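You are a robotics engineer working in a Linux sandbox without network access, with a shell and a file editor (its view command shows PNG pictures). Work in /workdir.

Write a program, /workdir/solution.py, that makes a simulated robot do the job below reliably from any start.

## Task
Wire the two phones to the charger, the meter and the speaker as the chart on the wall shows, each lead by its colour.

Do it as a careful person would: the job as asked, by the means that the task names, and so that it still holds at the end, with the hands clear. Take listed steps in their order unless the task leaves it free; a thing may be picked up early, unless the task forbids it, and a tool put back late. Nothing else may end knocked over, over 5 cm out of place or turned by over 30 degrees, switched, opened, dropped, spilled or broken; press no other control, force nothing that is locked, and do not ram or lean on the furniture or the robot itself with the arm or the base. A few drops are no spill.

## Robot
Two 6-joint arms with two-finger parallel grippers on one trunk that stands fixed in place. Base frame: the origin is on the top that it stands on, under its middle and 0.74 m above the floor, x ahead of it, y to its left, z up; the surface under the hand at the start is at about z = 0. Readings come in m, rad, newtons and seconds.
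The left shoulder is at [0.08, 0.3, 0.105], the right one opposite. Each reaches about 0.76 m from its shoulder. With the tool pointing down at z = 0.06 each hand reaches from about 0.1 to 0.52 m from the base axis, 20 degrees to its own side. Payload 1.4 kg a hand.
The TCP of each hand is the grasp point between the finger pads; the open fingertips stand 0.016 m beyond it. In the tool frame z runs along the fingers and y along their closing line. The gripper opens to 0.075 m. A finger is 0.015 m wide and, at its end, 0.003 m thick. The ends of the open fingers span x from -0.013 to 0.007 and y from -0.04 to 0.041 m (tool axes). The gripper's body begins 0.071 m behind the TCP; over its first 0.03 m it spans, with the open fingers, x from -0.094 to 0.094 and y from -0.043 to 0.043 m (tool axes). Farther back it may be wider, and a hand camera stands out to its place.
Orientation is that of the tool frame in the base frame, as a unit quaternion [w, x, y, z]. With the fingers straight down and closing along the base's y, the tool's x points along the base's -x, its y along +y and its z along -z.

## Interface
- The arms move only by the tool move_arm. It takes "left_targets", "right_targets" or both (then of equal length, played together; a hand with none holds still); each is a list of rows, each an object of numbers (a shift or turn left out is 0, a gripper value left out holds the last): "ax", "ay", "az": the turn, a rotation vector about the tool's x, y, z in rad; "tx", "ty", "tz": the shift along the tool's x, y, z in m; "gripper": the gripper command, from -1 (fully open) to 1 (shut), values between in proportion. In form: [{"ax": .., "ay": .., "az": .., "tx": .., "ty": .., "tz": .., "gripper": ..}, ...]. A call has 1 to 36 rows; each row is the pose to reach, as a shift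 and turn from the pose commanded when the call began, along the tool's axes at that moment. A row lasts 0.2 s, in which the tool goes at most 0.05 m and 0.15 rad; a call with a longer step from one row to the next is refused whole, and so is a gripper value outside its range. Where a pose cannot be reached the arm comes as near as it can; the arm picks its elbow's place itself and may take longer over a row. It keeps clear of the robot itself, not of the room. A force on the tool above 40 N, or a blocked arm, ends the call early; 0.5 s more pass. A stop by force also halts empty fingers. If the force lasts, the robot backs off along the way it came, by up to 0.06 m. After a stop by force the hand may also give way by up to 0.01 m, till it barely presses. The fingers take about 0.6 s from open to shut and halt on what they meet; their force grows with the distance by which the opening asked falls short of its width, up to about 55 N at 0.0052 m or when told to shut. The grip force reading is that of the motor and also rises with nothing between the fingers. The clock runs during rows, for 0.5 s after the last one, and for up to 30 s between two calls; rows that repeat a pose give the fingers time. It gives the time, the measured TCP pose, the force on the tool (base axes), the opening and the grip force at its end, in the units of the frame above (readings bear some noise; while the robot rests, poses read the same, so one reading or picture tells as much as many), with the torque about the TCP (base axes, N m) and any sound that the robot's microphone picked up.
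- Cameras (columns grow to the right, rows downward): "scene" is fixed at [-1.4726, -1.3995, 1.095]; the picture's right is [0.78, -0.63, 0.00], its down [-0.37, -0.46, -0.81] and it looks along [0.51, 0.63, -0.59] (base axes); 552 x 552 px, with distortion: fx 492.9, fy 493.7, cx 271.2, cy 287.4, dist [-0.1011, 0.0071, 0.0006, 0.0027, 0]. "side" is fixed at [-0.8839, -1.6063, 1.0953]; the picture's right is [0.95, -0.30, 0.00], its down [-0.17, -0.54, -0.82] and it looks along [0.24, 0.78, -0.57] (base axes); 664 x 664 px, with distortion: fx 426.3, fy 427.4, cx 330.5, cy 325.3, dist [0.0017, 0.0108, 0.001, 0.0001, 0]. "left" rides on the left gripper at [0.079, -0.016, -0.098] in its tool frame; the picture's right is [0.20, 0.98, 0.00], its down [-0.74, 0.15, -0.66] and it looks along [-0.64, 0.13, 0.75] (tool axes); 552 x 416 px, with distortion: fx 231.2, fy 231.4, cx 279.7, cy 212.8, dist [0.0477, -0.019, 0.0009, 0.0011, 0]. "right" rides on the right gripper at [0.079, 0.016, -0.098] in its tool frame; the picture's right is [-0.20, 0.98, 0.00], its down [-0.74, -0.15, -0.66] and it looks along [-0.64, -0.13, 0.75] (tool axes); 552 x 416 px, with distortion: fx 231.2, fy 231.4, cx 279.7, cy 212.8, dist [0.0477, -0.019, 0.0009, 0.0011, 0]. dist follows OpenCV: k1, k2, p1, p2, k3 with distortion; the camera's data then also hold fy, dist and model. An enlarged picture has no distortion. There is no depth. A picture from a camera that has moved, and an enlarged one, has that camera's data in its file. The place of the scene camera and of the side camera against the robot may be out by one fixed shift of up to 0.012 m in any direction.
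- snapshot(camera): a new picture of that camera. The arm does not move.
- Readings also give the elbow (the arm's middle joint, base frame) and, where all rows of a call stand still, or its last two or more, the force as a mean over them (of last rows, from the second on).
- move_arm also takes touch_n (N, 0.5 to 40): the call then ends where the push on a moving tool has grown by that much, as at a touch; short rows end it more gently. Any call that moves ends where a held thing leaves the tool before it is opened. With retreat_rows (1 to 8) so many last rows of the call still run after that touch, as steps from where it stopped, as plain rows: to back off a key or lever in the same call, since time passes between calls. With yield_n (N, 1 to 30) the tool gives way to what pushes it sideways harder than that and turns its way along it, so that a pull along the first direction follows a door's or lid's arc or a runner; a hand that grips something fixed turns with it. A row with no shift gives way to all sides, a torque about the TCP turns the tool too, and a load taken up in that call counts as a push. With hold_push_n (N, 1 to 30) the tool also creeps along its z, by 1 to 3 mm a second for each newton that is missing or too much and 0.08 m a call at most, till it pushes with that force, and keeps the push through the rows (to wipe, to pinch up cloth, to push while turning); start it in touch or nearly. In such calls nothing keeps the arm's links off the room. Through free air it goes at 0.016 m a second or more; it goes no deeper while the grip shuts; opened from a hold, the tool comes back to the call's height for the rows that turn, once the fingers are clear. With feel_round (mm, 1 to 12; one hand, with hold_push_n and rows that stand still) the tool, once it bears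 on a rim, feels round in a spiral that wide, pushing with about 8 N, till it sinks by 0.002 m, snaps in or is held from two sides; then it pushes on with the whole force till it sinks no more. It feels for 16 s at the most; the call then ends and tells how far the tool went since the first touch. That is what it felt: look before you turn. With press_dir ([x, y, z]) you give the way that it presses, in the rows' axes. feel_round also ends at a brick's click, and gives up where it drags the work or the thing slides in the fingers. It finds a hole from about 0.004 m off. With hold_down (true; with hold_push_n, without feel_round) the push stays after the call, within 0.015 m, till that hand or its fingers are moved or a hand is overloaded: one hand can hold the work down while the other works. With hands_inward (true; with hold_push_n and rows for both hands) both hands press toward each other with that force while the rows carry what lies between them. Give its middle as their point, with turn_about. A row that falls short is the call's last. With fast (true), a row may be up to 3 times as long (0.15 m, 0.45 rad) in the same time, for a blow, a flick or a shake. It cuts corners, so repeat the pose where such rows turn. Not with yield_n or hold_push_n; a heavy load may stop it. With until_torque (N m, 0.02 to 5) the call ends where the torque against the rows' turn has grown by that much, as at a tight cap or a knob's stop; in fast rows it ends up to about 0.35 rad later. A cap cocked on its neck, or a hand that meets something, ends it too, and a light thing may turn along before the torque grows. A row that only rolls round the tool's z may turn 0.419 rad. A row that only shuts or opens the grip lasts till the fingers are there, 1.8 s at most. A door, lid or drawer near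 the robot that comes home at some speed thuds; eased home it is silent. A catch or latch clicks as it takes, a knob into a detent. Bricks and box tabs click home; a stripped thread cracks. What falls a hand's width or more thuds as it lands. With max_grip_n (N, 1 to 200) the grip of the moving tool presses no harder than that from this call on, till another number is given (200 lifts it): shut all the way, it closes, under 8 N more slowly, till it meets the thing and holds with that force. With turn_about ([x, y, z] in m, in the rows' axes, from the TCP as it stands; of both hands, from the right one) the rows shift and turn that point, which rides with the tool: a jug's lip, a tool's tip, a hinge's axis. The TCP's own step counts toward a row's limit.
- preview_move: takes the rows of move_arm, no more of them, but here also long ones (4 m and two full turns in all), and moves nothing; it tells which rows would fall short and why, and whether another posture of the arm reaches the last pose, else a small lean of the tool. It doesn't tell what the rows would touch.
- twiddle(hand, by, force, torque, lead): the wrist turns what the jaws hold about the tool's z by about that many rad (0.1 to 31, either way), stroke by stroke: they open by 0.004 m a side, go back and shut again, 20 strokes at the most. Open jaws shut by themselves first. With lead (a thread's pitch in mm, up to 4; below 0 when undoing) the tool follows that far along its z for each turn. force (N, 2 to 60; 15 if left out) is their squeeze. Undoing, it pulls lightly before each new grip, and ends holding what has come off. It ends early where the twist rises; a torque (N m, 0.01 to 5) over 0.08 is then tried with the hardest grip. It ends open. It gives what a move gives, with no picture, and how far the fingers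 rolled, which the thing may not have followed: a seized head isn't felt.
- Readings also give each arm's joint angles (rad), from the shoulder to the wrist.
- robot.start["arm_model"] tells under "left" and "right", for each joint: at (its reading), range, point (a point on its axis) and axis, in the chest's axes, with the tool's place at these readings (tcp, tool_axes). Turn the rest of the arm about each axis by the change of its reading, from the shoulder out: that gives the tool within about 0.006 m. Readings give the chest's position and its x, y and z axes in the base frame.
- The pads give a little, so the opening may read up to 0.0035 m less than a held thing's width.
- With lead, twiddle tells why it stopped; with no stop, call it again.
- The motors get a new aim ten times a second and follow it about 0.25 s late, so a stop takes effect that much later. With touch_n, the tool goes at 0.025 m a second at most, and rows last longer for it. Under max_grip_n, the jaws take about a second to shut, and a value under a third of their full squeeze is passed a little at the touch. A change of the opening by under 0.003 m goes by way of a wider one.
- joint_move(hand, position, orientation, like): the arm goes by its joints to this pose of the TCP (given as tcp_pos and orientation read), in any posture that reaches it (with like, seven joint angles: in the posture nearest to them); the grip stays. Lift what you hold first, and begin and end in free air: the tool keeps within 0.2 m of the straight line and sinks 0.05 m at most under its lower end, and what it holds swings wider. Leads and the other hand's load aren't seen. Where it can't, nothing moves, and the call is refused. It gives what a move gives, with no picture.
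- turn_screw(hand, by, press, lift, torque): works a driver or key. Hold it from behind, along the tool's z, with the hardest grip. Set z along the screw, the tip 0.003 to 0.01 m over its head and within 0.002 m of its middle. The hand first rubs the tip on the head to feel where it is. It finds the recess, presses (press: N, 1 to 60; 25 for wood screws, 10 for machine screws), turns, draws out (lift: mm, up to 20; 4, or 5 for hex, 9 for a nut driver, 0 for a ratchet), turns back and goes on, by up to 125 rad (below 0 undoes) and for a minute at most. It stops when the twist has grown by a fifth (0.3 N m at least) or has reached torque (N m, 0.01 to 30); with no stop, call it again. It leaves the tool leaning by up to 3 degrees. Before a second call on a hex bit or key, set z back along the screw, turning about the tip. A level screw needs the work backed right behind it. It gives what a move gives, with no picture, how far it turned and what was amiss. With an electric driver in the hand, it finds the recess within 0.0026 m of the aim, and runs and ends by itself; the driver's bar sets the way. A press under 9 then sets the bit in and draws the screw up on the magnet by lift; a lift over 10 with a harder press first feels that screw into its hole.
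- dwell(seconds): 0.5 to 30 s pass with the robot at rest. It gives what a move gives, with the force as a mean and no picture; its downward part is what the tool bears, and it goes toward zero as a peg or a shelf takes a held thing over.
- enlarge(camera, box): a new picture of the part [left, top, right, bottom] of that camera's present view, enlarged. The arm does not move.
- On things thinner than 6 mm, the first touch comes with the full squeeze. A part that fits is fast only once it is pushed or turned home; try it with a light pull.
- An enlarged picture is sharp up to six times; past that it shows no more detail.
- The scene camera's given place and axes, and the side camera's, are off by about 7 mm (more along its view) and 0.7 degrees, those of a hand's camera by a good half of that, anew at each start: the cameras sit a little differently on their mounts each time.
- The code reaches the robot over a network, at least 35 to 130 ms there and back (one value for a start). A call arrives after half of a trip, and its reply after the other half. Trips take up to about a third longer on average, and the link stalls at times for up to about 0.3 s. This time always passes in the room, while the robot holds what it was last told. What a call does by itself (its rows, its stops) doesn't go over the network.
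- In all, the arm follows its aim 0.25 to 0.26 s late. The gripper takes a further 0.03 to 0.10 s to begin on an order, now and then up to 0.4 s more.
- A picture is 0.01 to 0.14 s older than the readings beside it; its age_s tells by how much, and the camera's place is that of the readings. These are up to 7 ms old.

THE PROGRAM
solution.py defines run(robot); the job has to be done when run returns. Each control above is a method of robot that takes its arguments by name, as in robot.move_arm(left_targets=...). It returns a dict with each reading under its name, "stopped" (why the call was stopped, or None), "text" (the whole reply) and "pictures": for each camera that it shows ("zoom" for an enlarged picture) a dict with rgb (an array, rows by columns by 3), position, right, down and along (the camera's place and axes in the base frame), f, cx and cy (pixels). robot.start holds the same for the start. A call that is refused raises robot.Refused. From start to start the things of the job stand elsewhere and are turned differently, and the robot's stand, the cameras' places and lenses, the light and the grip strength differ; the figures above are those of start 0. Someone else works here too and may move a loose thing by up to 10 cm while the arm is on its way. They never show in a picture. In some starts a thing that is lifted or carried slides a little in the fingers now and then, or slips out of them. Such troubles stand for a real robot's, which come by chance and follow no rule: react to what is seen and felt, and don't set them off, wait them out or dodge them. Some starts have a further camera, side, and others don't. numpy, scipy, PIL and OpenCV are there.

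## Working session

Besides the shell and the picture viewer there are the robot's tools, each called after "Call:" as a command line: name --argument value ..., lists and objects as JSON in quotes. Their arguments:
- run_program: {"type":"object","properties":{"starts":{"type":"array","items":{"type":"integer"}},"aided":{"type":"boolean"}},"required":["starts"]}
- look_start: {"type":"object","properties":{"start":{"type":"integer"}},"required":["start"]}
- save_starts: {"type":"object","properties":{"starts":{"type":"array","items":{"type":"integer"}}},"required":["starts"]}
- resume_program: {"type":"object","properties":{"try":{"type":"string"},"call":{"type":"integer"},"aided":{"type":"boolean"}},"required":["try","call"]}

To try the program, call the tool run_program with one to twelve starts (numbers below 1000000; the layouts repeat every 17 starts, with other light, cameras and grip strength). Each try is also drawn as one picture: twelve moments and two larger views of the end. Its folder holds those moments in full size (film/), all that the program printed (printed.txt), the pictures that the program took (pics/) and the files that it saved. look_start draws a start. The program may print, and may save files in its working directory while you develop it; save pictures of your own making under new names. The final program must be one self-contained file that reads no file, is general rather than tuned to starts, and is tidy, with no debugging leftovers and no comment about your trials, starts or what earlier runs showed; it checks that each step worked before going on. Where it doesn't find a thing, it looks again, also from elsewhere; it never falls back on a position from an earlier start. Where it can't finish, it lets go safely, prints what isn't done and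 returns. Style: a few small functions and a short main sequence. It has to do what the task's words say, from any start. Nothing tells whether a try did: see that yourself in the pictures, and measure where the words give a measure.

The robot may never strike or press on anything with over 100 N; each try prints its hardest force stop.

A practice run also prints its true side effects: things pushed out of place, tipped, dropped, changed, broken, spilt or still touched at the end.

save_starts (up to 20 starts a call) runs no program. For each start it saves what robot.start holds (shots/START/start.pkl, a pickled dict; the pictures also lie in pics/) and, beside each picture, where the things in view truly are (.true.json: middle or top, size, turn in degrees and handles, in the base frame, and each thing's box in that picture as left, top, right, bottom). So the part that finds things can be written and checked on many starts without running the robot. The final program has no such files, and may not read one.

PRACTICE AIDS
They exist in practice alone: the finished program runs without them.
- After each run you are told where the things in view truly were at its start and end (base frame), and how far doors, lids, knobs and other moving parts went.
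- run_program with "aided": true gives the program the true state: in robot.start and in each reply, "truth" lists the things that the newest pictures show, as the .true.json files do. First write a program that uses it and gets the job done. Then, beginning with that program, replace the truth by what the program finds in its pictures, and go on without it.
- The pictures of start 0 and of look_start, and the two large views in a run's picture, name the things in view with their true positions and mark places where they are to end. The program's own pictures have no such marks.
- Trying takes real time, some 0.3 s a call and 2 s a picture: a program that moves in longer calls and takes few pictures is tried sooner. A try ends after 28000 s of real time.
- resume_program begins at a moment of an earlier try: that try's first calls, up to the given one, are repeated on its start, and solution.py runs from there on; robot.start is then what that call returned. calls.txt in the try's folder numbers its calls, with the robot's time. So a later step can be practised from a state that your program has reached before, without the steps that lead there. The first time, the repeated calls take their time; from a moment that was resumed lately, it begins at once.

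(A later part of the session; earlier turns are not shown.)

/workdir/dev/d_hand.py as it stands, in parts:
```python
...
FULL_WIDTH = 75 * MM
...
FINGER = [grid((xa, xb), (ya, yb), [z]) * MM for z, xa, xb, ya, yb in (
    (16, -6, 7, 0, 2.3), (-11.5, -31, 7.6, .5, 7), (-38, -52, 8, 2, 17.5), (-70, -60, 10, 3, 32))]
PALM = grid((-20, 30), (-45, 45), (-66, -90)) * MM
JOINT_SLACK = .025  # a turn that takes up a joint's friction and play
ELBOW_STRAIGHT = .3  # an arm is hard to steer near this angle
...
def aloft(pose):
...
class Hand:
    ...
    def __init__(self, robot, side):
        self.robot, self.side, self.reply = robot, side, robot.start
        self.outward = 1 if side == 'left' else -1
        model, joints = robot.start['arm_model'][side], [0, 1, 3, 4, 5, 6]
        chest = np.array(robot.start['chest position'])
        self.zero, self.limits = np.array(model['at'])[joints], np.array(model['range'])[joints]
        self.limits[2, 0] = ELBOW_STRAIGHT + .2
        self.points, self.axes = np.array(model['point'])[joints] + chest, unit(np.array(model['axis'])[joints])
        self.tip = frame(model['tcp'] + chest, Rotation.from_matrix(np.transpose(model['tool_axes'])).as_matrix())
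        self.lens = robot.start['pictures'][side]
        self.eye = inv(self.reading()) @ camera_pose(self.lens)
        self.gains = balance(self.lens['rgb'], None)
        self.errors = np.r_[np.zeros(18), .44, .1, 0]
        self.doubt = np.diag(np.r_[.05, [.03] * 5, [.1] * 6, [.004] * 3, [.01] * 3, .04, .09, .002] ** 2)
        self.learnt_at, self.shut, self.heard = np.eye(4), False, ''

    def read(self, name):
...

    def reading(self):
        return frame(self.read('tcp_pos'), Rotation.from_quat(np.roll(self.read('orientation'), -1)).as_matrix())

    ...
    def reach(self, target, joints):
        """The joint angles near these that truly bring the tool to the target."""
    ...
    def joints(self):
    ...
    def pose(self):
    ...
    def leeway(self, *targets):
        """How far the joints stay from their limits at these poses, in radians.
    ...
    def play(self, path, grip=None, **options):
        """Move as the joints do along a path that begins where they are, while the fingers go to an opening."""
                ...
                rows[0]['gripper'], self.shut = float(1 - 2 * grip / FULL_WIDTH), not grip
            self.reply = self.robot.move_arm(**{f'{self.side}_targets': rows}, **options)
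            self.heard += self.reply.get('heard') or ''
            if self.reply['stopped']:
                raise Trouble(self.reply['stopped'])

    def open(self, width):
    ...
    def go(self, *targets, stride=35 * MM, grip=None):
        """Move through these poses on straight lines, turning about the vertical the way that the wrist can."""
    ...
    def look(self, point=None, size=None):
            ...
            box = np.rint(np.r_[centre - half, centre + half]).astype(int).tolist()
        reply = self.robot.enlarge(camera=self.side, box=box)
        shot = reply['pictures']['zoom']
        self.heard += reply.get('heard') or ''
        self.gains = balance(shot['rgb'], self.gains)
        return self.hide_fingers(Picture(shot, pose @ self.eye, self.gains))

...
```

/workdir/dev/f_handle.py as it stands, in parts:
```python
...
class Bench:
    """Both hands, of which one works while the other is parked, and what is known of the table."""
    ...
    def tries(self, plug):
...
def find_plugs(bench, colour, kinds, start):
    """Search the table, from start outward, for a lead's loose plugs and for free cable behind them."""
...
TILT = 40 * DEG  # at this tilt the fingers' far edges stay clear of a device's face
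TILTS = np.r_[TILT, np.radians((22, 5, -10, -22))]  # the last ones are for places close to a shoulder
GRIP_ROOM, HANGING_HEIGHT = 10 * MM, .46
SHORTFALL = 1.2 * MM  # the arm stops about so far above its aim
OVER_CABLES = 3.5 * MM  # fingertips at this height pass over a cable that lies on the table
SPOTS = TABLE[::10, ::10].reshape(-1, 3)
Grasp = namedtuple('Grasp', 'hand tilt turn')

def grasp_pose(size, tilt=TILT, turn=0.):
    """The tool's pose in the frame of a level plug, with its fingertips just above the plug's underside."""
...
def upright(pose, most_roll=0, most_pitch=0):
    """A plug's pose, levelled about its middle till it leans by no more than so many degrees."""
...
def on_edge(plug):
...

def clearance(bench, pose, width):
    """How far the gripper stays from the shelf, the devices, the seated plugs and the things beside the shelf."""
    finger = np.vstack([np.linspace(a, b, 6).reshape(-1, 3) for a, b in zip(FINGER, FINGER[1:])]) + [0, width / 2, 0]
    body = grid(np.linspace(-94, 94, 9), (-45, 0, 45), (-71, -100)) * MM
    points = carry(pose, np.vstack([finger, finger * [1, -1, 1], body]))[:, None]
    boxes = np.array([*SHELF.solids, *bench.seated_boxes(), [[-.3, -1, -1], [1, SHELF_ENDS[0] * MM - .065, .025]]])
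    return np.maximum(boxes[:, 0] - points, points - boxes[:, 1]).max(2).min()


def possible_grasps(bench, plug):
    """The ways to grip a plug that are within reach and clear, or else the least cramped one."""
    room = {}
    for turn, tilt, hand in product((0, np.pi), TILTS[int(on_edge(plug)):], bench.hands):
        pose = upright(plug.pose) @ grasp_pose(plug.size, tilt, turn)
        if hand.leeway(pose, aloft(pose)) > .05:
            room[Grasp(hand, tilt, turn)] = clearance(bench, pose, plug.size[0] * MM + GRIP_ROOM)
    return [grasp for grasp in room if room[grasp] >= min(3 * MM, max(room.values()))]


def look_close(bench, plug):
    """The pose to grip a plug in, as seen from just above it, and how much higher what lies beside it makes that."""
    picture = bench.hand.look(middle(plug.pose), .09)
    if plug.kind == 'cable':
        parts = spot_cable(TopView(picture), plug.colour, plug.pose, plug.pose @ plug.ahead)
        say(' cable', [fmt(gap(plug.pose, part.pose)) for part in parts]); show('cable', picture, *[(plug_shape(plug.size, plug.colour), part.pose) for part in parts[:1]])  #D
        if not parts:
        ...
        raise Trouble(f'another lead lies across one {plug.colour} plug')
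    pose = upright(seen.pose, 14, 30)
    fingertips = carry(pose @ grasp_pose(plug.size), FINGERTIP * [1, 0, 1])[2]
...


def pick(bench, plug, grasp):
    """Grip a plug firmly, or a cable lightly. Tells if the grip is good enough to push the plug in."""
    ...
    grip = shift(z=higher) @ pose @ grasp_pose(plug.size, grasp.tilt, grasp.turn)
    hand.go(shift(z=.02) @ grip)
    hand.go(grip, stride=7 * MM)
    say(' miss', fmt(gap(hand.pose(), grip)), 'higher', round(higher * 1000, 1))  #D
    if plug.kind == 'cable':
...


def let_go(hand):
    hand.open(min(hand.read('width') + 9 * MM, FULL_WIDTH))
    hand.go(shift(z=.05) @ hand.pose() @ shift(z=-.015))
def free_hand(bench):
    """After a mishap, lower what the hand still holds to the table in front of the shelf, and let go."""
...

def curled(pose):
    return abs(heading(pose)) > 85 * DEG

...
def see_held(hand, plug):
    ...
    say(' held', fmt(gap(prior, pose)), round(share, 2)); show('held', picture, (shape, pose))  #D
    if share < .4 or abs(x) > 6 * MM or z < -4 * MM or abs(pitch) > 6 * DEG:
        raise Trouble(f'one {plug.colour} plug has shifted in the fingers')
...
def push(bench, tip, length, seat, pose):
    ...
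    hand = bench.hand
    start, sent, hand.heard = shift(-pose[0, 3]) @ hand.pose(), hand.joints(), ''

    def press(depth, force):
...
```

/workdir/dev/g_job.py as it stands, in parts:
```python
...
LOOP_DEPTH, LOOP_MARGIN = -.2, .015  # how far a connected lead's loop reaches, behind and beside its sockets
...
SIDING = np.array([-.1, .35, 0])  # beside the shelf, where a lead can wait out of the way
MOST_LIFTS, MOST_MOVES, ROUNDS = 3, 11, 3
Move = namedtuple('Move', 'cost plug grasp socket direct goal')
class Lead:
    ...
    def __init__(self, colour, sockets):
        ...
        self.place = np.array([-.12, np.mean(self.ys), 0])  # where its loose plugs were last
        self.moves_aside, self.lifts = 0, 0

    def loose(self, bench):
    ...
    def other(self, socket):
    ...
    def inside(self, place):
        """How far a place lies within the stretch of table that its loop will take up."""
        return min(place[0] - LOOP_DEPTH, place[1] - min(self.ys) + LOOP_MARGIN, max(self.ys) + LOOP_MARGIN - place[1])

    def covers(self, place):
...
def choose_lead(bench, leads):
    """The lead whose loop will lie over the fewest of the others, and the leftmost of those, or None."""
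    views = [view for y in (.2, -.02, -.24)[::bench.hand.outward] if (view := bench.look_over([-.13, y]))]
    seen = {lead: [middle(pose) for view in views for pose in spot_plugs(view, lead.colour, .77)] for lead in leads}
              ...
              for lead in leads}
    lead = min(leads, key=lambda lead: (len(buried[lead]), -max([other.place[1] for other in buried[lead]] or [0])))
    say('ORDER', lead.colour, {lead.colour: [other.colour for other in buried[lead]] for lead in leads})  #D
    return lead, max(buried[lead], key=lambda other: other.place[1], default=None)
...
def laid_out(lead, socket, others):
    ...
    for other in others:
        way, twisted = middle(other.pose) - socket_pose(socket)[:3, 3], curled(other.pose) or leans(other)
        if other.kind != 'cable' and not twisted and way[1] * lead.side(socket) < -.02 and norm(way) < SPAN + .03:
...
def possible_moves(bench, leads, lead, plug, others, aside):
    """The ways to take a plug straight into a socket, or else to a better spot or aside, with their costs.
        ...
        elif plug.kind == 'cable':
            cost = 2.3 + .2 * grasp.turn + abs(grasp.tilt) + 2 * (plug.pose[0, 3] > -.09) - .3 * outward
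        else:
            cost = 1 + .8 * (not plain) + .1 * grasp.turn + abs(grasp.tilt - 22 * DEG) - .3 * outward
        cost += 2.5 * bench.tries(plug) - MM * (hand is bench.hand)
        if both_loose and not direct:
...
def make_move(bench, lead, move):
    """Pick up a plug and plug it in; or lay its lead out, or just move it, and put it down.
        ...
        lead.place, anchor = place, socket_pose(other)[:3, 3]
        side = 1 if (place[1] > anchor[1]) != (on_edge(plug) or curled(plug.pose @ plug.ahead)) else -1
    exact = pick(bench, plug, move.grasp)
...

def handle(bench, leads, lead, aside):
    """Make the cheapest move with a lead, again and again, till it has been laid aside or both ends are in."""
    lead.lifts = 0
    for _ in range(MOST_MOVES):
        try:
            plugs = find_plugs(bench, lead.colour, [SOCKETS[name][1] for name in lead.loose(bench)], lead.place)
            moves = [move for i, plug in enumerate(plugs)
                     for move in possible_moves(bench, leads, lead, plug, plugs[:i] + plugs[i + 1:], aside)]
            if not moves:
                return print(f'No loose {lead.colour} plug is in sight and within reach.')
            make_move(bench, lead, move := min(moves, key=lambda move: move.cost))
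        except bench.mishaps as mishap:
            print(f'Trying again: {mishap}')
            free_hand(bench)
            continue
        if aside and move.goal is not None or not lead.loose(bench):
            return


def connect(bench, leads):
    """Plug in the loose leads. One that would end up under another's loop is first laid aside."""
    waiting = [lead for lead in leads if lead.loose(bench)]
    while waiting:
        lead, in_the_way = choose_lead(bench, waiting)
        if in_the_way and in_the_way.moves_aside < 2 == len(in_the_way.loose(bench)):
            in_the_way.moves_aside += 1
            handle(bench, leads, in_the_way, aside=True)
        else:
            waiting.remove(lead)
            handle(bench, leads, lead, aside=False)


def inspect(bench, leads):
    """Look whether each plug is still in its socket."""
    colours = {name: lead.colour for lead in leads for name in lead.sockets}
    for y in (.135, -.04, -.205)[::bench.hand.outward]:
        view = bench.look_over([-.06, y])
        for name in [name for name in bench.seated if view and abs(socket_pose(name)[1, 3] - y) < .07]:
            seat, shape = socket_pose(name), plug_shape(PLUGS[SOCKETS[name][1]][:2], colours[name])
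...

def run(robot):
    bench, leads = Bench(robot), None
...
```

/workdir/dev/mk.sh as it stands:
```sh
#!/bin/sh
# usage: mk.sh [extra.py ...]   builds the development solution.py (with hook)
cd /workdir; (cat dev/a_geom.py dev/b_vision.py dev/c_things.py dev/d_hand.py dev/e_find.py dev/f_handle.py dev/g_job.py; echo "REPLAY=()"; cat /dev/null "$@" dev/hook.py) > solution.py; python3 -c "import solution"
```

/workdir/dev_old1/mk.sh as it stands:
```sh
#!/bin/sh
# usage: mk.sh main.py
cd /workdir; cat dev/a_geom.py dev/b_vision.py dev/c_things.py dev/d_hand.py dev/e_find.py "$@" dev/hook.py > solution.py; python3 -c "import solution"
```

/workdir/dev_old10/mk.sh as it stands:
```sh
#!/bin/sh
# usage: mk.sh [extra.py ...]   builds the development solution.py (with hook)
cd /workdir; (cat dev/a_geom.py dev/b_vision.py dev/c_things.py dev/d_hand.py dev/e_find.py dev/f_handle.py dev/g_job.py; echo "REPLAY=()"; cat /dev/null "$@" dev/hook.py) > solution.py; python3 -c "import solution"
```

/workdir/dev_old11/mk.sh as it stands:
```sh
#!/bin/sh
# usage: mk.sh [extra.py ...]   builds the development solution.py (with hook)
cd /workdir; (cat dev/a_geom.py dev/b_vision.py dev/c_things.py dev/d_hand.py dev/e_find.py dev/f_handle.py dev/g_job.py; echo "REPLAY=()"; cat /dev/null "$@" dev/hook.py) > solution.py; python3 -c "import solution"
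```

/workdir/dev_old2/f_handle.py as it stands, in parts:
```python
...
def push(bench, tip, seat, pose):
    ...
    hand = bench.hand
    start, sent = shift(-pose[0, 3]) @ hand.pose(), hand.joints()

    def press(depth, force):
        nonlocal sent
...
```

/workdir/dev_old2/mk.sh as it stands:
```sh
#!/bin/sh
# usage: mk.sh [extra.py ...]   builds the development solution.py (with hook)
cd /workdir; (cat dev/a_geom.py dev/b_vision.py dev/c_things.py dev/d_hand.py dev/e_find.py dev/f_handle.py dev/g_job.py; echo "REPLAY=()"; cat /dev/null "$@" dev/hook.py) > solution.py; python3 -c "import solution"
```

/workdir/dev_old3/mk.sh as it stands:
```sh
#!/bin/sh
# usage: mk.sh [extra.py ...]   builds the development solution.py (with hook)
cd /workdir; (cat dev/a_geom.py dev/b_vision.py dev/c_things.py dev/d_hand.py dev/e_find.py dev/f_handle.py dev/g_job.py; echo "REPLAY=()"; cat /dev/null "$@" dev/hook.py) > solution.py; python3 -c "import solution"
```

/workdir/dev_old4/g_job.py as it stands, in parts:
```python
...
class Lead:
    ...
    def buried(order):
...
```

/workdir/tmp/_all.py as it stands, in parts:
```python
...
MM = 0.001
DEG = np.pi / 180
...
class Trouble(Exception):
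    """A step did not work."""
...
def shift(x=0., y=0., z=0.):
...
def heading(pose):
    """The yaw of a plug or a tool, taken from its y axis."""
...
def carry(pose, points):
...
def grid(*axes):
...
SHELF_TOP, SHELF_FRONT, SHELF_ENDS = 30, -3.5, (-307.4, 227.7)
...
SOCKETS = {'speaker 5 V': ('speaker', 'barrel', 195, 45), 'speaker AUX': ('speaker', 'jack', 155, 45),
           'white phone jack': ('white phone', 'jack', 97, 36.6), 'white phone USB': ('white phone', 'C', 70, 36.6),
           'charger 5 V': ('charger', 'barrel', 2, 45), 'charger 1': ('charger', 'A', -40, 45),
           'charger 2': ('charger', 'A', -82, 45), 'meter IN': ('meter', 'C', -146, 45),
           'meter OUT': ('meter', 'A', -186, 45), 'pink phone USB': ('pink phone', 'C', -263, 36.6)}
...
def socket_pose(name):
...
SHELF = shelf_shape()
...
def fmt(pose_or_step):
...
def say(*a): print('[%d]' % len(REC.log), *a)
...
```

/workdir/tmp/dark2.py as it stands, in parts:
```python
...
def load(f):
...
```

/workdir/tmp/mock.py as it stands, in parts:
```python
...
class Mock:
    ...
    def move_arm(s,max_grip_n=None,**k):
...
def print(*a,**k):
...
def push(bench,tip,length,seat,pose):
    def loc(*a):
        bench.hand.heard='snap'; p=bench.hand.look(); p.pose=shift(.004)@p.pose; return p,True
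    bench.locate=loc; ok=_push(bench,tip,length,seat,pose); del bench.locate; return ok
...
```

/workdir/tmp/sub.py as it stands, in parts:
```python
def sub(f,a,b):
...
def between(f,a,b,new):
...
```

View /workdir/tmp/m.jpg

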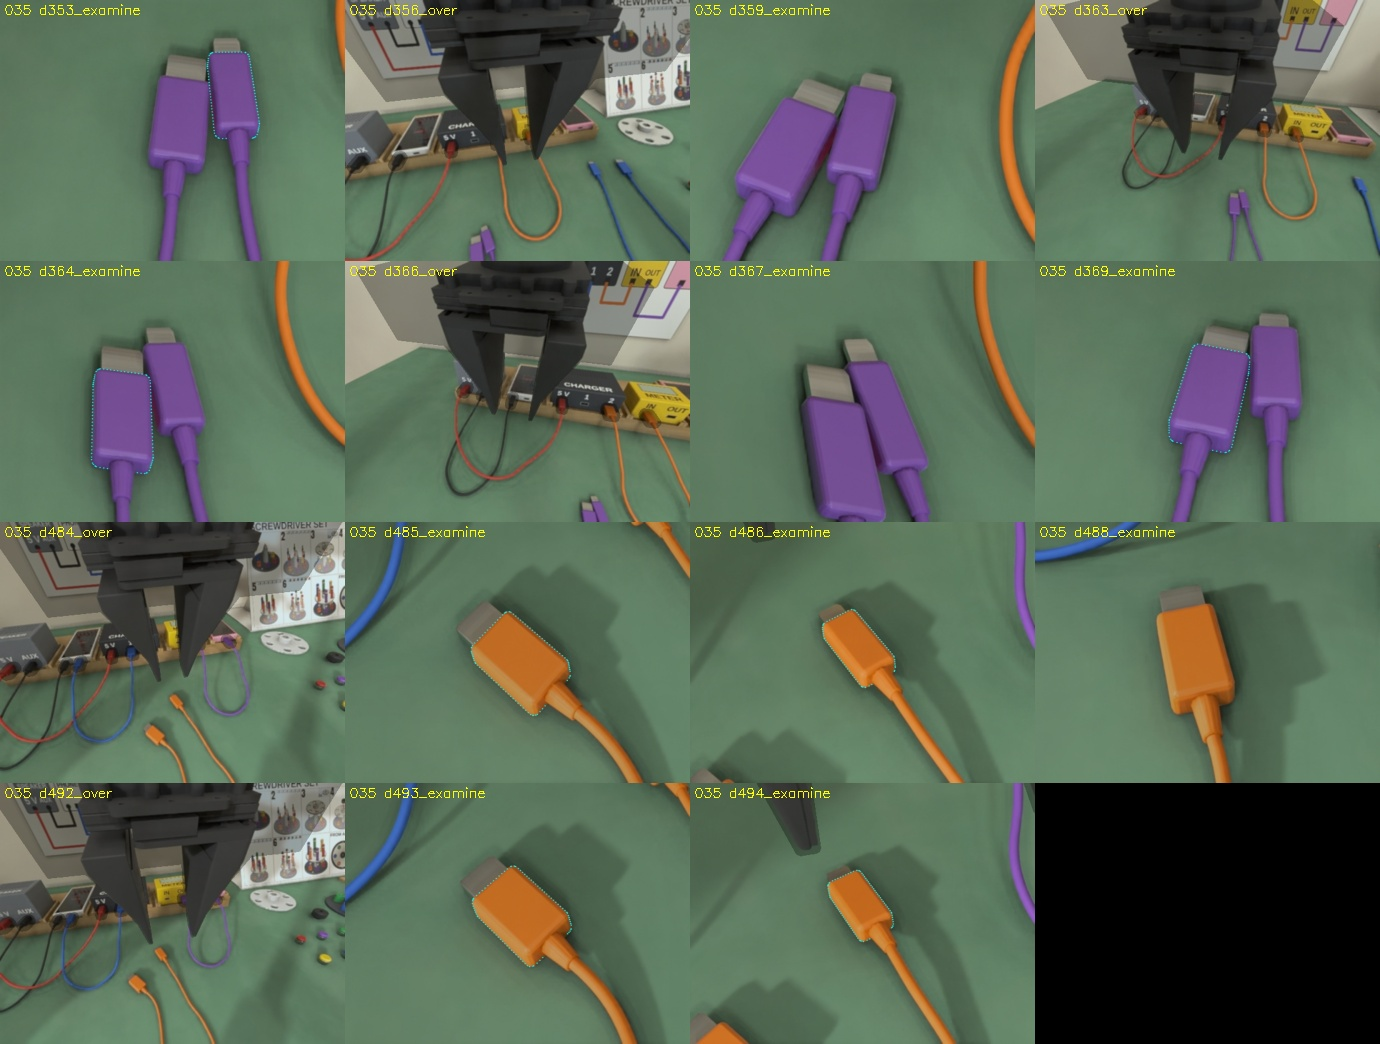

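```bash
cd /workdir; cp -r dev dev_old11
cat > tmp/ed1.py <<'EOF'
exec(open('/workdir/tmp/sub.py').read())
D,F,G='d_hand.py','f_handle.py','g_job.py'
print(open('/workdir/tmp/sub.py').read())
EOF
python3 tmp/ed1.py; python3 - <<'EOF'
import pickle
s,log=pickle.load(open('/workdir/runs/035_start177/log.pkl','rb'))
print([(i,r.get('heard')) for i,(n,k,r) in enumerate(log) if r.get('heard')])
EOF
```

```text
def sub(f,a,b):
    f='/workdir/dev/'+f.split('/')[-1]
    s=open(f).read(); assert s.count(a)==1,(f,a,s.count(a)); open(f,'w').write(s.replace(a,b))
def between(f,a,b,new):
    f='/workdir/dev/'+f.split('/')[-1]
    s=open(f).read(); i=s.index(a); j=s.index(b,i+1); open(f,'w').write(s[:i]+new+s[j:])

[(118, 'snap'), (148, 'snap'), (208, 'snap'), (246, 'snap'), (306, 'snap'), (346, 'snap'), (367, 'pop'), (454, 'snap'), (484, 'snap'), (566, 'snap'), (596, 'snap')]
```

```bash
cd /workdir; cat > tmp/ed1.py <<'EOF'
exec(open('/workdir/tmp/sub.py').read())
D,F,G='d_hand.py','f_handle.py','g_job.py'
# sounds
sub(D,"self.learnt_at, self.shut, self.heard = np.eye(4), False, ''","self.learnt_at, self.shut, self.heard = np.eye(4), False, set()")
sub(D,"""    def reading(self):
""","""    def listen(self, reply):
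        \"\"\"Note if a plug has snapped in or popped out; hands the reply on.\"\"\"
        self.heard |= {sound for sound in ('snap', 'pop') if sound in (reply.get('heard') or '')}
        return reply

    def reading(self):
""")
sub(D,"""            self.reply = self.robot.move_arm(**{f'{self.side}_targets': rows}, **options)
            self.heard += self.reply.get('heard') or ''
""","""            self.reply = self.listen(self.robot.move_arm(**{f'{self.side}_targets': rows}, **options))
""")
sub(D,"""        reply = self.robot.enlarge(camera=self.side, box=box)
        shot = reply['pictures']['zoom']
        self.heard += reply.get('heard') or ''
""","""        shot = self.listen(self.robot.enlarge(camera=self.side, box=box))['pictures']['zoom']
""")
sub(F,"""    start, sent, hand.heard = shift(-pose[0, 3]) @ hand.pose(), hand.joints(), ''
""","""    start, sent = shift(-pose[0, 3]) @ hand.pose(), hand.joints()
    hand.heard.discard('snap')
""")
sub(F,"if share < .4 or abs(x)","if share < .48 or abs(x)")
# clearance
sub(F,"Grasp = namedtuple('Grasp', 'hand tilt turn')","Grasp = namedtuple('Grasp', 'hand tilt turn cramp')  # cramp is the room that it lacks")
between(F,"def clearance(","def look_close(",'''def clearance(bench, pose, width):
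    """How far the gripper, with the gap between its fingers, stays from what stands on and beside the shelf.

    That includes the seated plugs and the stretches of cable that stand out from them.
    """
    cuts = np.vstack([np.linspace(a, b, 7) for a, b in zip(FINGER, FINGER[1:])])
    parts = [grid(np.linspace(a[0], b[0], 9), np.linspace(-1, 1, 11) * (width / 2 + b[1]), a[2:]) for a, *_, b in cuts]
    points = carry(pose, np.vstack([GRIPPER_BODY, *parts]))[:, None]
    tails = [carry(socket_pose(name), np.array([[-65, -1, -10], [-26, 1, 2]]) * MM) for name in bench.seated]
    beside = [[-.3, -1, -1], [1, SHELF_ENDS[0] * MM - .065, .025]]
    boxes = np.array([*SHELF.solids, *bench.seated_boxes(), *tails, beside])
    return np.maximum(boxes[:, 0] - points, points - boxes[:, 1]).max(2).min()


def possible_grasps(bench, plug):
    """The ways to grip a plug that are within reach."""
    for turn, tilt, hand in product((0, np.pi), TILTS[int(on_edge(plug)):], bench.hands):
        grip = grasp_pose(plug.size, tilt, turn)
        if hand.leeway(upright(plug.pose) @ grip, aloft(upright(plug.pose) @ grip)) > .05:
            room = clearance(bench, upright(plug.pose, *MOST_LEAN) @ grip, max(plug.size) * MM + GRIP_ROOM)
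            yield Grasp(hand, tilt, turn, max(3 * MM - room, 0))


''')
sub(F,"GRIP_ROOM, HANGING_HEIGHT = 10 * MM, .46\n","MOST_LEAN = 14, 30  # the roll and pitch, in degrees, up to which the gripper follows a plug that leans\nGRIP_ROOM, HANGING_HEIGHT = 10 * MM, .46\n")
sub(F,"pose = upright(seen.pose, 14, 30)","pose = upright(seen.pose, *MOST_LEAN)")
sub(D,"JOINT_SLACK =","GRIPPER_BODY = grid(np.linspace(-100, 94, 15), np.linspace(-47, 47, 7), (-55, -100)) * MM\nJOINT_SLACK =")
sub(F,"""    hand.go(shift(z=.02) @ grip)
    hand.go(grip, stride=7 * MM)
""","""    go_down(hand, grip)
""")
sub(F,"""def pick(bench""",'''def go_down(hand, grip):
    """Lower the open fingers to a grip, and once more if the arm stops a little short."""
    hand.go(shift(z=.02) @ grip)
    hand.go(grip, stride=7 * MM)
    short = hand.pose()[2, 3] - grip[2, 3]
    say(' short', round(short * 1000, 1))  #D
    if short > 10 * MM:
        raise Trouble('something is in the way of the fingers')
    if short > 3 * SHORTFALL:
        hand.go(shift(z=SHORTFALL) @ grip)


def pick(bench''')
sub(F,"hand.open(min(hand.read('width') + 9 * MM, FULL_WIDTH))","hand.open(np.clip(hand.read('width') + 9 * MM, 18 * MM, FULL_WIDTH))")
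sub(F,"""def curled(pose):
    return abs(heading(pose)) > 85 * DEG""","""def curled(pose, most):
    return abs(heading(pose)) > most * DEG""")
sub(G,"curled(other.pose) or","curled(other.pose, 85) or")
sub(G,"curled(plug.pose @ plug.ahead))","curled(plug.pose @ plug.ahead, 115))")
sub(G,"abs(grasp.tilt) + 2 * (plug.pose[0, 3] > -.09) - .3 * outward","abs(grasp.tilt) + (plug.pose[0, 3] > -.09) - .3 * outward")
sub(G,"cost += 2.5 * bench.tries(plug) - MM * (hand is bench.hand)","cost += 2.5 * bench.tries(plug) + (grasp.cramp > 0) + .8 * grasp.cramp / MM - MM * (hand is bench.hand)")
# loop zone
sub(G,"""        return min(place[0] - LOOP_DEPTH, place[1] - min(self.ys) + LOOP_MARGIN, max(self.ys) + LOOP_MARGIN - place[1])
""","""        margin = LOOP_MARGIN + .3 * max(place[0] + .1, 0)
        return min(place[0] - LOOP_DEPTH, place[1] - min(self.ys) + margin, max(self.ys) + margin - place[1])
""")
sub(G,"that its loop will take up.","that its plugs and its loop will take up.")
sub(G,"self.moves_aside, self.lifts = 0, 0","self.moves, self.moves_aside, self.lifts = 0, 0, 0")
sub(G,'''    """The lead whose loop will lie over the fewest of the others, and the leftmost of those, or None."""
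''','''    """The lead to connect next, and the leftmost of those that its loop would lie over, or None.

    It is the one that has been begun, or else the one that would lie over the fewest others.
    """
''')
sub(G,"""    lead = min(leads, key=lambda lead: (len(buried[lead]), -max([other.place[1] for other in buried[lead]] or [0])))
""","""    lead = min(leads, key=lambda lead: (len(lead.loose(bench)), not lead.lifts, len(buried[lead]),
                                        -max([other.place[1] for other in buried[lead]] or [0])))
""")
between(G,"def handle(","def inspect(",'''def handle(bench, leads, lead, aside):
    """Make the cheapest move with a lead, again and again, till it has been laid out or both ends are in."""
    while lead.loose(bench) and lead.moves < MOST_MOVES:
        lead.moves += 1
        try:
            plugs = find_plugs(bench, lead.colour, [SOCKETS[name][1] for name in lead.loose(bench)], lead.place)
            moves = [move for i, plug in enumerate(plugs)
                     for move in possible_moves(bench, leads, lead, plug, plugs[:i] + plugs[i + 1:], aside)]
            if not moves:
                lead.moves = MOST_MOVES
                return print(f'No loose {lead.colour} plug is in sight and within reach.')
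            make_move(bench, lead, move := min(moves, key=lambda move: move.cost))
            if move.goal is not None:
                return None
        except bench.mishaps as mishap:
            print(f'Trying again: {mishap}')
            free_hand(bench)


''')
sub(G,"""def run(robot):""",'''def connect(bench, leads):
    """Plug in the loose leads. One that would end up under another's loop is first laid aside."""
    for lead in leads:
        lead.moves = lead.lifts = 0
    while waiting := [lead for lead in leads if lead.loose(bench) and lead.moves < MOST_MOVES]:
        lead, in_the_way = choose_lead(bench, waiting)
        if in_the_way and in_the_way.moves_aside < 2 == len(in_the_way.loose(bench)) == len(lead.loose(bench)):
            handle(bench, leads, in_the_way, aside=True)
            in_the_way.moves_aside += 1
            in_the_way.lifts = lead.lifts = 0
        else:
            handle(bench, leads, lead, aside=False)
        if any('pop' in hand.heard for hand in bench.hands):
            inspect(bench, leads)


def run(robot):''')
sub(G,"""    colours = {name: lead.colour for lead in leads for name in lead.sockets}
""","""    colours = {name: lead.colour for lead in leads for name in lead.sockets}
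    for hand in bench.hands:
        hand.heard.discard('pop')
""")
sub(G,"MOST_LIFTS, MOST_MOVES, ROUNDS = 3, 11, 3","MOST_LIFTS, MOST_MOVES, ROUNDS = 3, 14, 3")
EOF
python3 tmp/ed1.py && cat > tmp/q2.py <<'EOF'
exec(open('/workdir/tmp/moves.py').read())
class B:
    def __init__(s,seated): s.seated=seated
    seated_boxes=Bench.seated_boxes
t=time.time()
for m in M:
    w=max(m['size'])*MM+GRIP_ROOM
    g2=upright(m['pose'],14,30)@grasp_pose(m['size'],m['tilt'],m['turn'])
    m['c']=clearance(B(m['seated']),g2,w)/MM
    m['c40']=clearance(B(m['seated']),upright(m['pose'],14,30)@grasp_pose(m['size'],TILT,m['turn']),w)/MM
    m['z']=(g2[:3,:3]@m['miss'][:3])[2] if 'miss' in m else 0
print((time.time()-t)/len(M)/2)
for m in sorted(M,key=lambda m:m['c']):
    if m['c']<9 and not('177' in m['run'] and m['n']>680): print(m['run'],m['n'],m['side'][0],m['colour'],m['size'][0],fmt(m['pose']),round(m['tilt']/DEG),round(m['turn']),'room %.1f (%.1f) | z %.0f'%(m['c'],m['c40'],m['z']),m['res'][:20])
EOF
python3 tmp/q2.py; grep -h " inspect " runs/03[45]*/printed.txt | python3 -c "
import sys,re,numpy as np
r=[(l.split('inspect')[1].split('[')[0].strip(),[float(x) for x in re.findall(r'-?\d+\.?\d*',l.split(' [')[1])]) for l in sys.stdin]
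for n in sorted({a for a,b in r}):
    v=np.array([b for a,b in r if a==n]); print(n,np.sort(v[:,0]).round(1)[[0,1,2,len(v)//2,-1]],np.sort(v[:,6])[:4])"
```

```text
0.0031272048500651864
035_start177 638 l red 11 [-8.2 -37.4 3.9 | -6.1 15.5 -47.5] 40 0 room -14.7 (-14.7) | z -27 !the fingers do not 
035_start177 630 l red 11 [-8.3 -38.1 5.2 | -7.5 14.2 -48.8] 40 0 room -13.6 (-13.6) | z 0 !stopped in row 7 (l
035_start184 70 l black 10 [-44.1 200.2 5.5 | -1.7 6.4 58.1] 22 0 room -9.0 (4.6) | z -24 !the fingers do not 
028_start48 70 l black 10 [-43.9 202.0 5.1 | -2.4 6.3 58.5] 22 0 room -8.9 (4.6) | z -23 !the fingers do not 
035_start177 363 l purple 16 [-14.9 -16.5 4.8 | 0.6 1.1 -13.0] 40 0 room -4.2 (-4.2) | z 3 POPP
035_start177 673 l red 11 [-30.5 168.4 8.4 | 28.8 11.9 42.7] 40 0 room -1.6 (-1.6) | z -17 P
028_start93 301 r red 11 [-14.9 -101.6 4.8 | 0.8 -0.6 52.9] 40 0 room -1.1 (-1.1) | z -7 P
035_start182 540 l blue 13 [-51.6 -192.4 1.4 | 13.6 24.5 -52.6] 40 0 room -0.9 (-0.9) | z -6 !one blue plug has s
035_start177 662 l red 11 [-28.4 167.2 8.0 | 48.8 17.4 39.1] 40 0 room -0.9 (-0.9) | z -30 !the fingers do not 
035_start177 649 l red 4 [-59.7 20.5 2.0 | 0.0 0.0 -30.0] 5 0 room -0.7 (8.8) | z -8 P
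030_start49 327 l red 11 [-176.7 37.5 5.8 | -0.2 4.6 -122.1] 40 0 room -0.4 (-0.4) | z -4 !one red plug has sh
029_start28 359 l purple 16 [-54.5 -132.4 3.0 | -1.5 0.4 -65.7] 22 0 room -0.2 (0.7) | z -1 P
030_start30 200 l red 11 [-49.7 -37.4 5.2 | 0.5 0.6 -63.5] 22 0 room 0.2 (14.4) | z -4 P
031_start109 122 l black 10 [-101.4 81.5 8.6 | -5.6 -1.0 -94.2] 40 0 room 0.7 (0.7) | z -1 S
031_start67 160 l black 10 [-49.1 205.7 5.6 | -1.8 -0.4 -33.1] 22 0 room 1.2 (23.0) | z -14 !the fingers do not 
029_start28 285 l blue 16 [-70.0 -12.1 3.3 | 1.1 0.4 -36.9] 40 0 room 1.3 (1.3) | z -1 S
031_start109 353 l purple 16 [-62.0 29.3 4.9 | -0.1 0.8 14.4] 22 0 room 1.4 (2.6) | z 0 !another lead lies a
035_start183 70 l black 10 [-52.1 203.2 5.1 | -2.8 -0.4 -32.7] 22 0 room 1.7 (22.0) | z -9 P
031_start61 73 l black 10 [-43.1 252.4 5.2 | 0.3 -1.7 6.3] 22 0 room 1.9 (24.9) | z -2 P
035_start182 519 l blue 13 [-76.6 -155.5 3.7 | 4.0 11.4 -32.3] 40 0 room 2.3 (2.3) | z 0 !another lead lies a
035_start182 436 r blue 13 [-109.6 64.0 0.8 | -15.1 7.2 92.3] 40 0 room 2.6 (2.6) | z -3 P
035_start178 381 r blue 13 [-28.1 -285.4 3.1 | -0.2 1.0 8.2] 40 0 room 2.9 (2.9) | z -3 P
031_start109 70 l black 10 [-42.9 114.5 6.3 | 2.3 1.6 45.3] 22 0 room 2.9 (23.6) | z -8 P
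029_start19 43 l orange 16 [-45.6 95.4 4.9 | -1.4 0.4 6.4] 22 0 room 5.0 (30.1) | z -8 P
031_start109 423 l blue 13 [-67.1 79.6 2.9 | 0.3 4.3 -5.3] 40 0 room 5.0 (5.0) | z -3 S
031_start114 381 l blue 13 [-65.1 89.9 3.1 | 0.4 2.3 -3.3] 40 0 room 5.3 (5.3) | z -2 S
035_start182 225 r orange 13 [-28.5 -162.8 3.3 | 1.3 2.2 -24.0] 40 0 room 5.4 (5.4) | z -4 S
029_start28 318 l blue 13 [-62.1 142.5 3.7 | -0.6 5.9 36.5] 40 0 room 5.6 (5.6) | z -1 S
035_start186 267 l red 11 [-17.4 -128.9 6.2 | 0.0 0.1 18.3] 40 0 room 5.7 (5.7) | z -7 P
035_start172 70 l black 10 [-51.1 210.5 5.0 | -2.5 -0.7 -25.3] 22 0 room 6.0 (23.7) | z -8 P
029_start19 70 l black 10 [-51.3 210.8 4.9 | -3.5 -1.1 -25.5] 22 0 room 6.1 (24.4) | z -7 P
035_start182 697 l blue 13 [-58.7 -239.2 2.1 | 8.3 9.8 -43.9] 40 0 room 6.8 (6.8) | z -2 S
028_start35 218 l blue 13 [-67.5 32.5 4.1 | -1.6 0.9 19.6] 40 0 room 7.5 (7.5) | z 0 !another lead lies a
031_start67 172 l black 10 [-78.1 160.8 4.0 | -1.7 -0.2 -33.2] 22 0 room 8.2 (38.6) | z -2 P
031_start114 250 l red 11 [-62.4 60.7 5.1 | 0.1 0.7 -18.6] 22 0 room 8.3 (9.7) | z -1 P
030_start38 318 l blue 16 [-121.2 -36.9 2.9 | 2.2 -1.5 -90.8] 40 0 room 8.4 (8.4) | z -3 S
035_start186 140 r purple 13 [-27.7 -160.3 2.8 | -4.5 0.3 8.6] 22 0 room 8.6 (29.3) | z -4 P
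035_start182 359 l red 11 [-62.3 60.6 3.8 | 0.4 0.7 -18.0] 22 0 room 8.7 (9.9) | z -2 P
035_start184 237 l red 11 [-74.5 125.3 4.5 | 0.0 2.4 -17.2] 40 0 room 8.8 (8.8) | z -2 S
034_start67 150 r purple 13 [-28.1 -160.1 3.5 | -2.0 0.3 8.6] 22 0 room 8.9 (29.6) | z -4 P
031_start61 350 r purple 13 [-30.6 -166.1 4.1 | -0.6 0.0 15.0] 22 0 room 8.9 (29.8) | z -4 P
031_start67 42 r purple 13 [-28.1 -160.0 3.8 | -1.5 0.2 8.6] 22 0 room 9.0 (29.7) | z -5 P
charger 1 [-3.9 -3.7 -1.6 -0.3  0.6] [0.66 0.93 0.96 0.97]
charger 2 [-1.3 -1.2 -0.8 -0.3  0.3] [0.69 0.96 0.98 0.98]
charger 5 V [-1.3 -0.1  0.   0.3  0.8] [0.19 0.85 0.88 0.93]
meter IN [-0.9 -0.9 -0.3  0.1  0.7] [0.68 0.68 0.94 0.97]
meter OUT [-0.5 -0.3 -0.2  0.1  1.8] [0.69 0.78 0.79 0.8 ]
pink phone USB [-1.  -0.2  0.   0.6  1.2] [0.59 0.6  0.61 0.63]
speaker 5 V [-0.4 -0.3 -0.3  0.   1.1] [0.   0.   0.73 0.78]
speaker AUX [-1.4 -1.3 -1.2 -0.8  0. ] [0.01 0.75 0.78 0.8 ]
white phone USB [-0.5 -0.4 -0.2 -0.   0.5] [0.48 0.61 0.71 0.72]
white phone jack [-1.6 -1.5 -1.5 -1.   1.9] [0.11 0.87 0.88 0.92]
```

```bash
cd /workdir; python3 - <<'EOF'
exec(open('/workdir/tmp/sub.py').read())
sub('d_hand.py',"GRIPPER_BODY = grid(np.linspace(-100, 94, 15), np.linspace(-47, 47, 7), (-55, -100)) * MM\n",
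"GRIPPER_BODY = np.vstack([grid(np.linspace(-100, x, 12), np.linspace(-43, 43, 7), [z]) * MM\n                          for x, z in ((10, -51), (100, -90))])\n")
EOF
python3 tmp/q2.py | head -32
```

```text
0.0029091429630112567
035_start177 638 l red 11 [-8.2 -37.4 3.9 | -6.1 15.5 -47.5] 40 0 room -14.7 (-14.7) | z -27 !the fingers do not 
035_start177 630 l red 11 [-8.3 -38.1 5.2 | -7.5 14.2 -48.8] 40 0 room -13.6 (-13.6) | z 0 !stopped in row 7 (l
035_start184 70 l black 10 [-44.1 200.2 5.5 | -1.7 6.4 58.1] 22 0 room -7.8 (3.1) | z -24 !the fingers do not 
028_start48 70 l black 10 [-43.9 202.0 5.1 | -2.4 6.3 58.5] 22 0 room -6.8 (3.2) | z -23 !the fingers do not 
035_start177 363 l purple 16 [-14.9 -16.5 4.8 | 0.6 1.1 -13.0] 40 0 room -4.2 (-4.2) | z 3 POPP
035_start177 673 l red 11 [-30.5 168.4 8.4 | 28.8 11.9 42.7] 40 0 room -1.6 (-1.6) | z -17 P
031_start109 70 l black 10 [-42.9 114.5 6.3 | 2.3 1.6 45.3] 22 0 room -1.3 (20.6) | z -8 P
035_start183 70 l black 10 [-52.1 203.2 5.1 | -2.8 -0.4 -32.7] 22 0 room -1.2 (19.1) | z -9 P
028_start93 301 r red 11 [-14.9 -101.6 4.8 | 0.8 -0.6 52.9] 40 0 room -1.1 (-1.1) | z -7 P
035_start182 540 l blue 13 [-51.6 -192.4 1.4 | 13.6 24.5 -52.6] 40 0 room -0.9 (-0.9) | z -6 !one blue plug has s
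031_start67 160 l black 10 [-49.1 205.7 5.6 | -1.8 -0.4 -33.1] 22 0 room -0.9 (20.0) | z -14 !the fingers do not 
035_start177 662 l red 11 [-28.4 167.2 8.0 | 48.8 17.4 39.1] 40 0 room -0.9 (-0.9) | z -30 !the fingers do not 
035_start177 649 l red 4 [-59.7 20.5 2.0 | 0.0 0.0 -30.0] 5 0 room -0.7 (8.8) | z -8 P
031_start61 73 l black 10 [-43.1 252.4 5.2 | 0.3 -1.7 6.3] 22 0 room -0.2 (22.7) | z -2 P
029_start28 285 l blue 16 [-70.0 -12.1 3.3 | 1.1 0.4 -36.9] 40 0 room 1.3 (1.3) | z -1 S
029_start19 43 l orange 16 [-45.6 95.4 4.9 | -1.4 0.4 6.4] 22 0 room 1.3 (27.4) | z -8 P
031_start109 353 l purple 16 [-62.0 29.3 4.9 | -0.1 0.8 14.4] 22 0 room 1.4 (2.6) | z 0 !another lead lies a
035_start182 519 l blue 13 [-76.6 -155.5 3.7 | 4.0 11.4 -32.3] 40 0 room 2.3 (2.3) | z 0 !another lead lies a
035_start172 70 l black 10 [-51.1 210.5 5.0 | -2.5 -0.7 -25.3] 22 0 room 2.4 (22.5) | z -8 P
029_start19 70 l black 10 [-51.3 210.8 4.9 | -3.5 -1.1 -25.5] 22 0 room 2.6 (23.2) | z -7 P
035_start178 381 r blue 13 [-28.1 -285.4 3.1 | -0.2 1.0 8.2] 40 0 room 2.9 (2.9) | z -3 P
035_start186 267 l red 11 [-17.4 -128.9 6.2 | 0.0 0.1 18.3] 40 0 room 3.9 (3.9) | z -7 P
035_start174 327 l blue 16 [-121.2 -38.2 2.9 | -0.5 0.4 -93.5] 40 0 room 4.9 (4.9) | z -3 S
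031_start109 423 l blue 13 [-67.1 79.6 2.9 | 0.3 4.3 -5.3] 40 0 room 5.0 (5.0) | z -3 S
031_start114 381 l blue 13 [-65.1 89.9 3.1 | 0.4 2.3 -3.3] 40 0 room 5.3 (5.3) | z -2 S
035_start182 225 r orange 13 [-28.5 -162.8 3.3 | 1.3 2.2 -24.0] 40 0 room 5.4 (5.4) | z -4 S
029_start28 318 l blue 13 [-62.1 142.5 3.7 | -0.6 5.9 36.5] 40 0 room 5.6 (5.6) | z -1 S
035_start182 697 l blue 13 [-58.7 -239.2 2.1 | 8.3 9.8 -43.9] 40 0 room 6.8 (6.8) | z -2 S
028_start35 218 l blue 13 [-67.5 32.5 4.1 | -1.6 0.9 19.6] 40 0 room 7.5 (7.5) | z 0 !another lead lies a
031_start109 122 l black 10 [-101.4 81.5 8.6 | -5.6 -1.0 -94.2] 40 0 room 8.2 (8.2) | z -1 S
031_start114 250 l red 11 [-62.4 60.7 5.1 | 0.1 0.7 -18.6] 22 0 room 8.3 (9.7) | z -1 P
```

```bash
cd /workdir; sed -i "s/bench.hand.heard='snap'/bench.hand.heard.add('snap')/" tmp/mock.py; nproc; for l in "0 7" "12 8" "16 3" "5 10"; do python3 tmp/mock.py $l > "tmp/mock_${l// /_}.txt" 2>&1 & done; wait; cat tmp/mock_*_*.txt | cut -c1-420
```

```text
2
0 t 738 calls 321 pics 177 lim 0.08 cpu 62 | ora>lA0.88 <-120,310> (-120,390,0) | bla>lj0.96 <-120,70> (-120,150,0) | blal blal | red>lb1.01 <-120,50> (-120,200,0) | redl redl | pur>lA0.95 <-130,250> (-80,340,0) | blu>rA1.01 <-120,50> (-120,-50,0) | blul blul | ora>lA1.03 <-120,-160> (-120,-90,0) | orar orar | pur>lC1.24 <-120,30> (-120,-110,0) | pur>rA1.85 <-120,-270> (-120,-190,0) | purr purr
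7 t 643 calls 287 pics 161 lim 0.07 cpu 44 | ora>lA0.84 <-120,310> (-120,390,0) | bla>lj0.93 <-120,180> (-120,100,0) | blal blal | red>lb0.97 <-120,50> (-120,200,0) | redl redl | blu>lC0.98 <-120,-50> (-120,50,0) | blul blul | pur>rC0.97 <-120,-180> (-120,-260,0) | purl purr | ora>lA1.01 <-120,-140> (-120,-90,0) | orar orar
12 t 597 calls 268 pics 153 lim 0.08 cpu 45 | pur>rC0.95 <-120,-180> (-120,-260,0) | purr purr | ora>lC1.12 <-120,-70> (-120,-140,0) | orar orar | bla>lj0.97 <-90,170> (-90,120,0) | blal blal | red>lb1.02 <-120,60> (-120,-20,0) | redl redl | blu>lA1.00 <-120,50> (-120,-40,0) | blul blul
8 t 622 calls 285 pics 161 lim 0.07 cpu 52 | ora>lA0.87 <-120,310> (-120,390,0) | bla>lj0.94 <-120,70> (-120,150,0) | blal blal | red>lb1.00 <-120,50> (-120,200,0) | redl redl | blu>rA1.02 <-120,50> (-120,-50,0) | blul blul | pur>rC0.94 <-120,-180> (-120,-260,0) | purr purr | ora>lA1.04 <-120,-140> (-120,-90,0) | orar orar
16 t 629 calls 285 pics 161 lim 0.07 cpu 52 | pur>rC0.94 <-120,-180> (-120,-250,0) | purr purr | ora>lA0.88 <-120,310> (-120,390,0) | bla>lj0.96 <-120,180> (-120,100,0) | blal blal | red>lb1.00 <-120,50> (-120,200,0) | redl redl | blu>rC1.06 <-120,-50> (-120,50,0) | blul blul | ora>lA1.04 <-120,-140> (-120,-90,0) | orar orar
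3 t 620 calls 285 pics 161 lim 0.07 cpu 49 | ora>lA0.87 <-120,310> (-120,390,0) | bla>lj0.94 <-120,80> (-120,160,0) | blal blal | red>lb1.00 <-120,50> (-120,200,0) | redl redl | blu>rA1.02 <-120,50> (-120,-50,0) | blul blul | pur>rC0.94 <-120,-180> (-120,-260,0) | purr purr | ora>lA1.04 <-120,-140> (-120,-90,0) | orar orar
5 t 630 calls 285 pics 161 lim 0.07 cpu 51 | bla>lj0.97 <-120,180> (-120,120,0) | blal blal | ora>lC0.91 <-120,390> (-120,310,0) | red>lb1.01 <-120,50> (-120,200,0) | redl redl | blu>rA1.01 <-120,50> (-120,-50,0) | blul blul | pur>rC0.92 <-120,-180> (-120,-260,0) | purr purr | ora>lA1.05 <-120,-140> (-120,-90,0) | orar orar
10 t 647 calls 287 pics 161 lim 0.05 cpu 50 | ora>lC0.86 <-120,390> (-120,310,0) | bla>lj1.25 <-90,70> (-80,150,0) | blal blal | red>lb0.97 <-90,50> (-80,200,0) | redl redl | blu>lA1.00 <-100,50> (-120,-50,0) | blul blul | pur>rC0.97 <-120,-180> (-120,-260,0) | purr purr | ora>lA1.01 <-120,-140> (-120,-90,0) | orar orar
```

```bash
cd /workdir; sh dev/mk.sh
```

```text
(no output)
```

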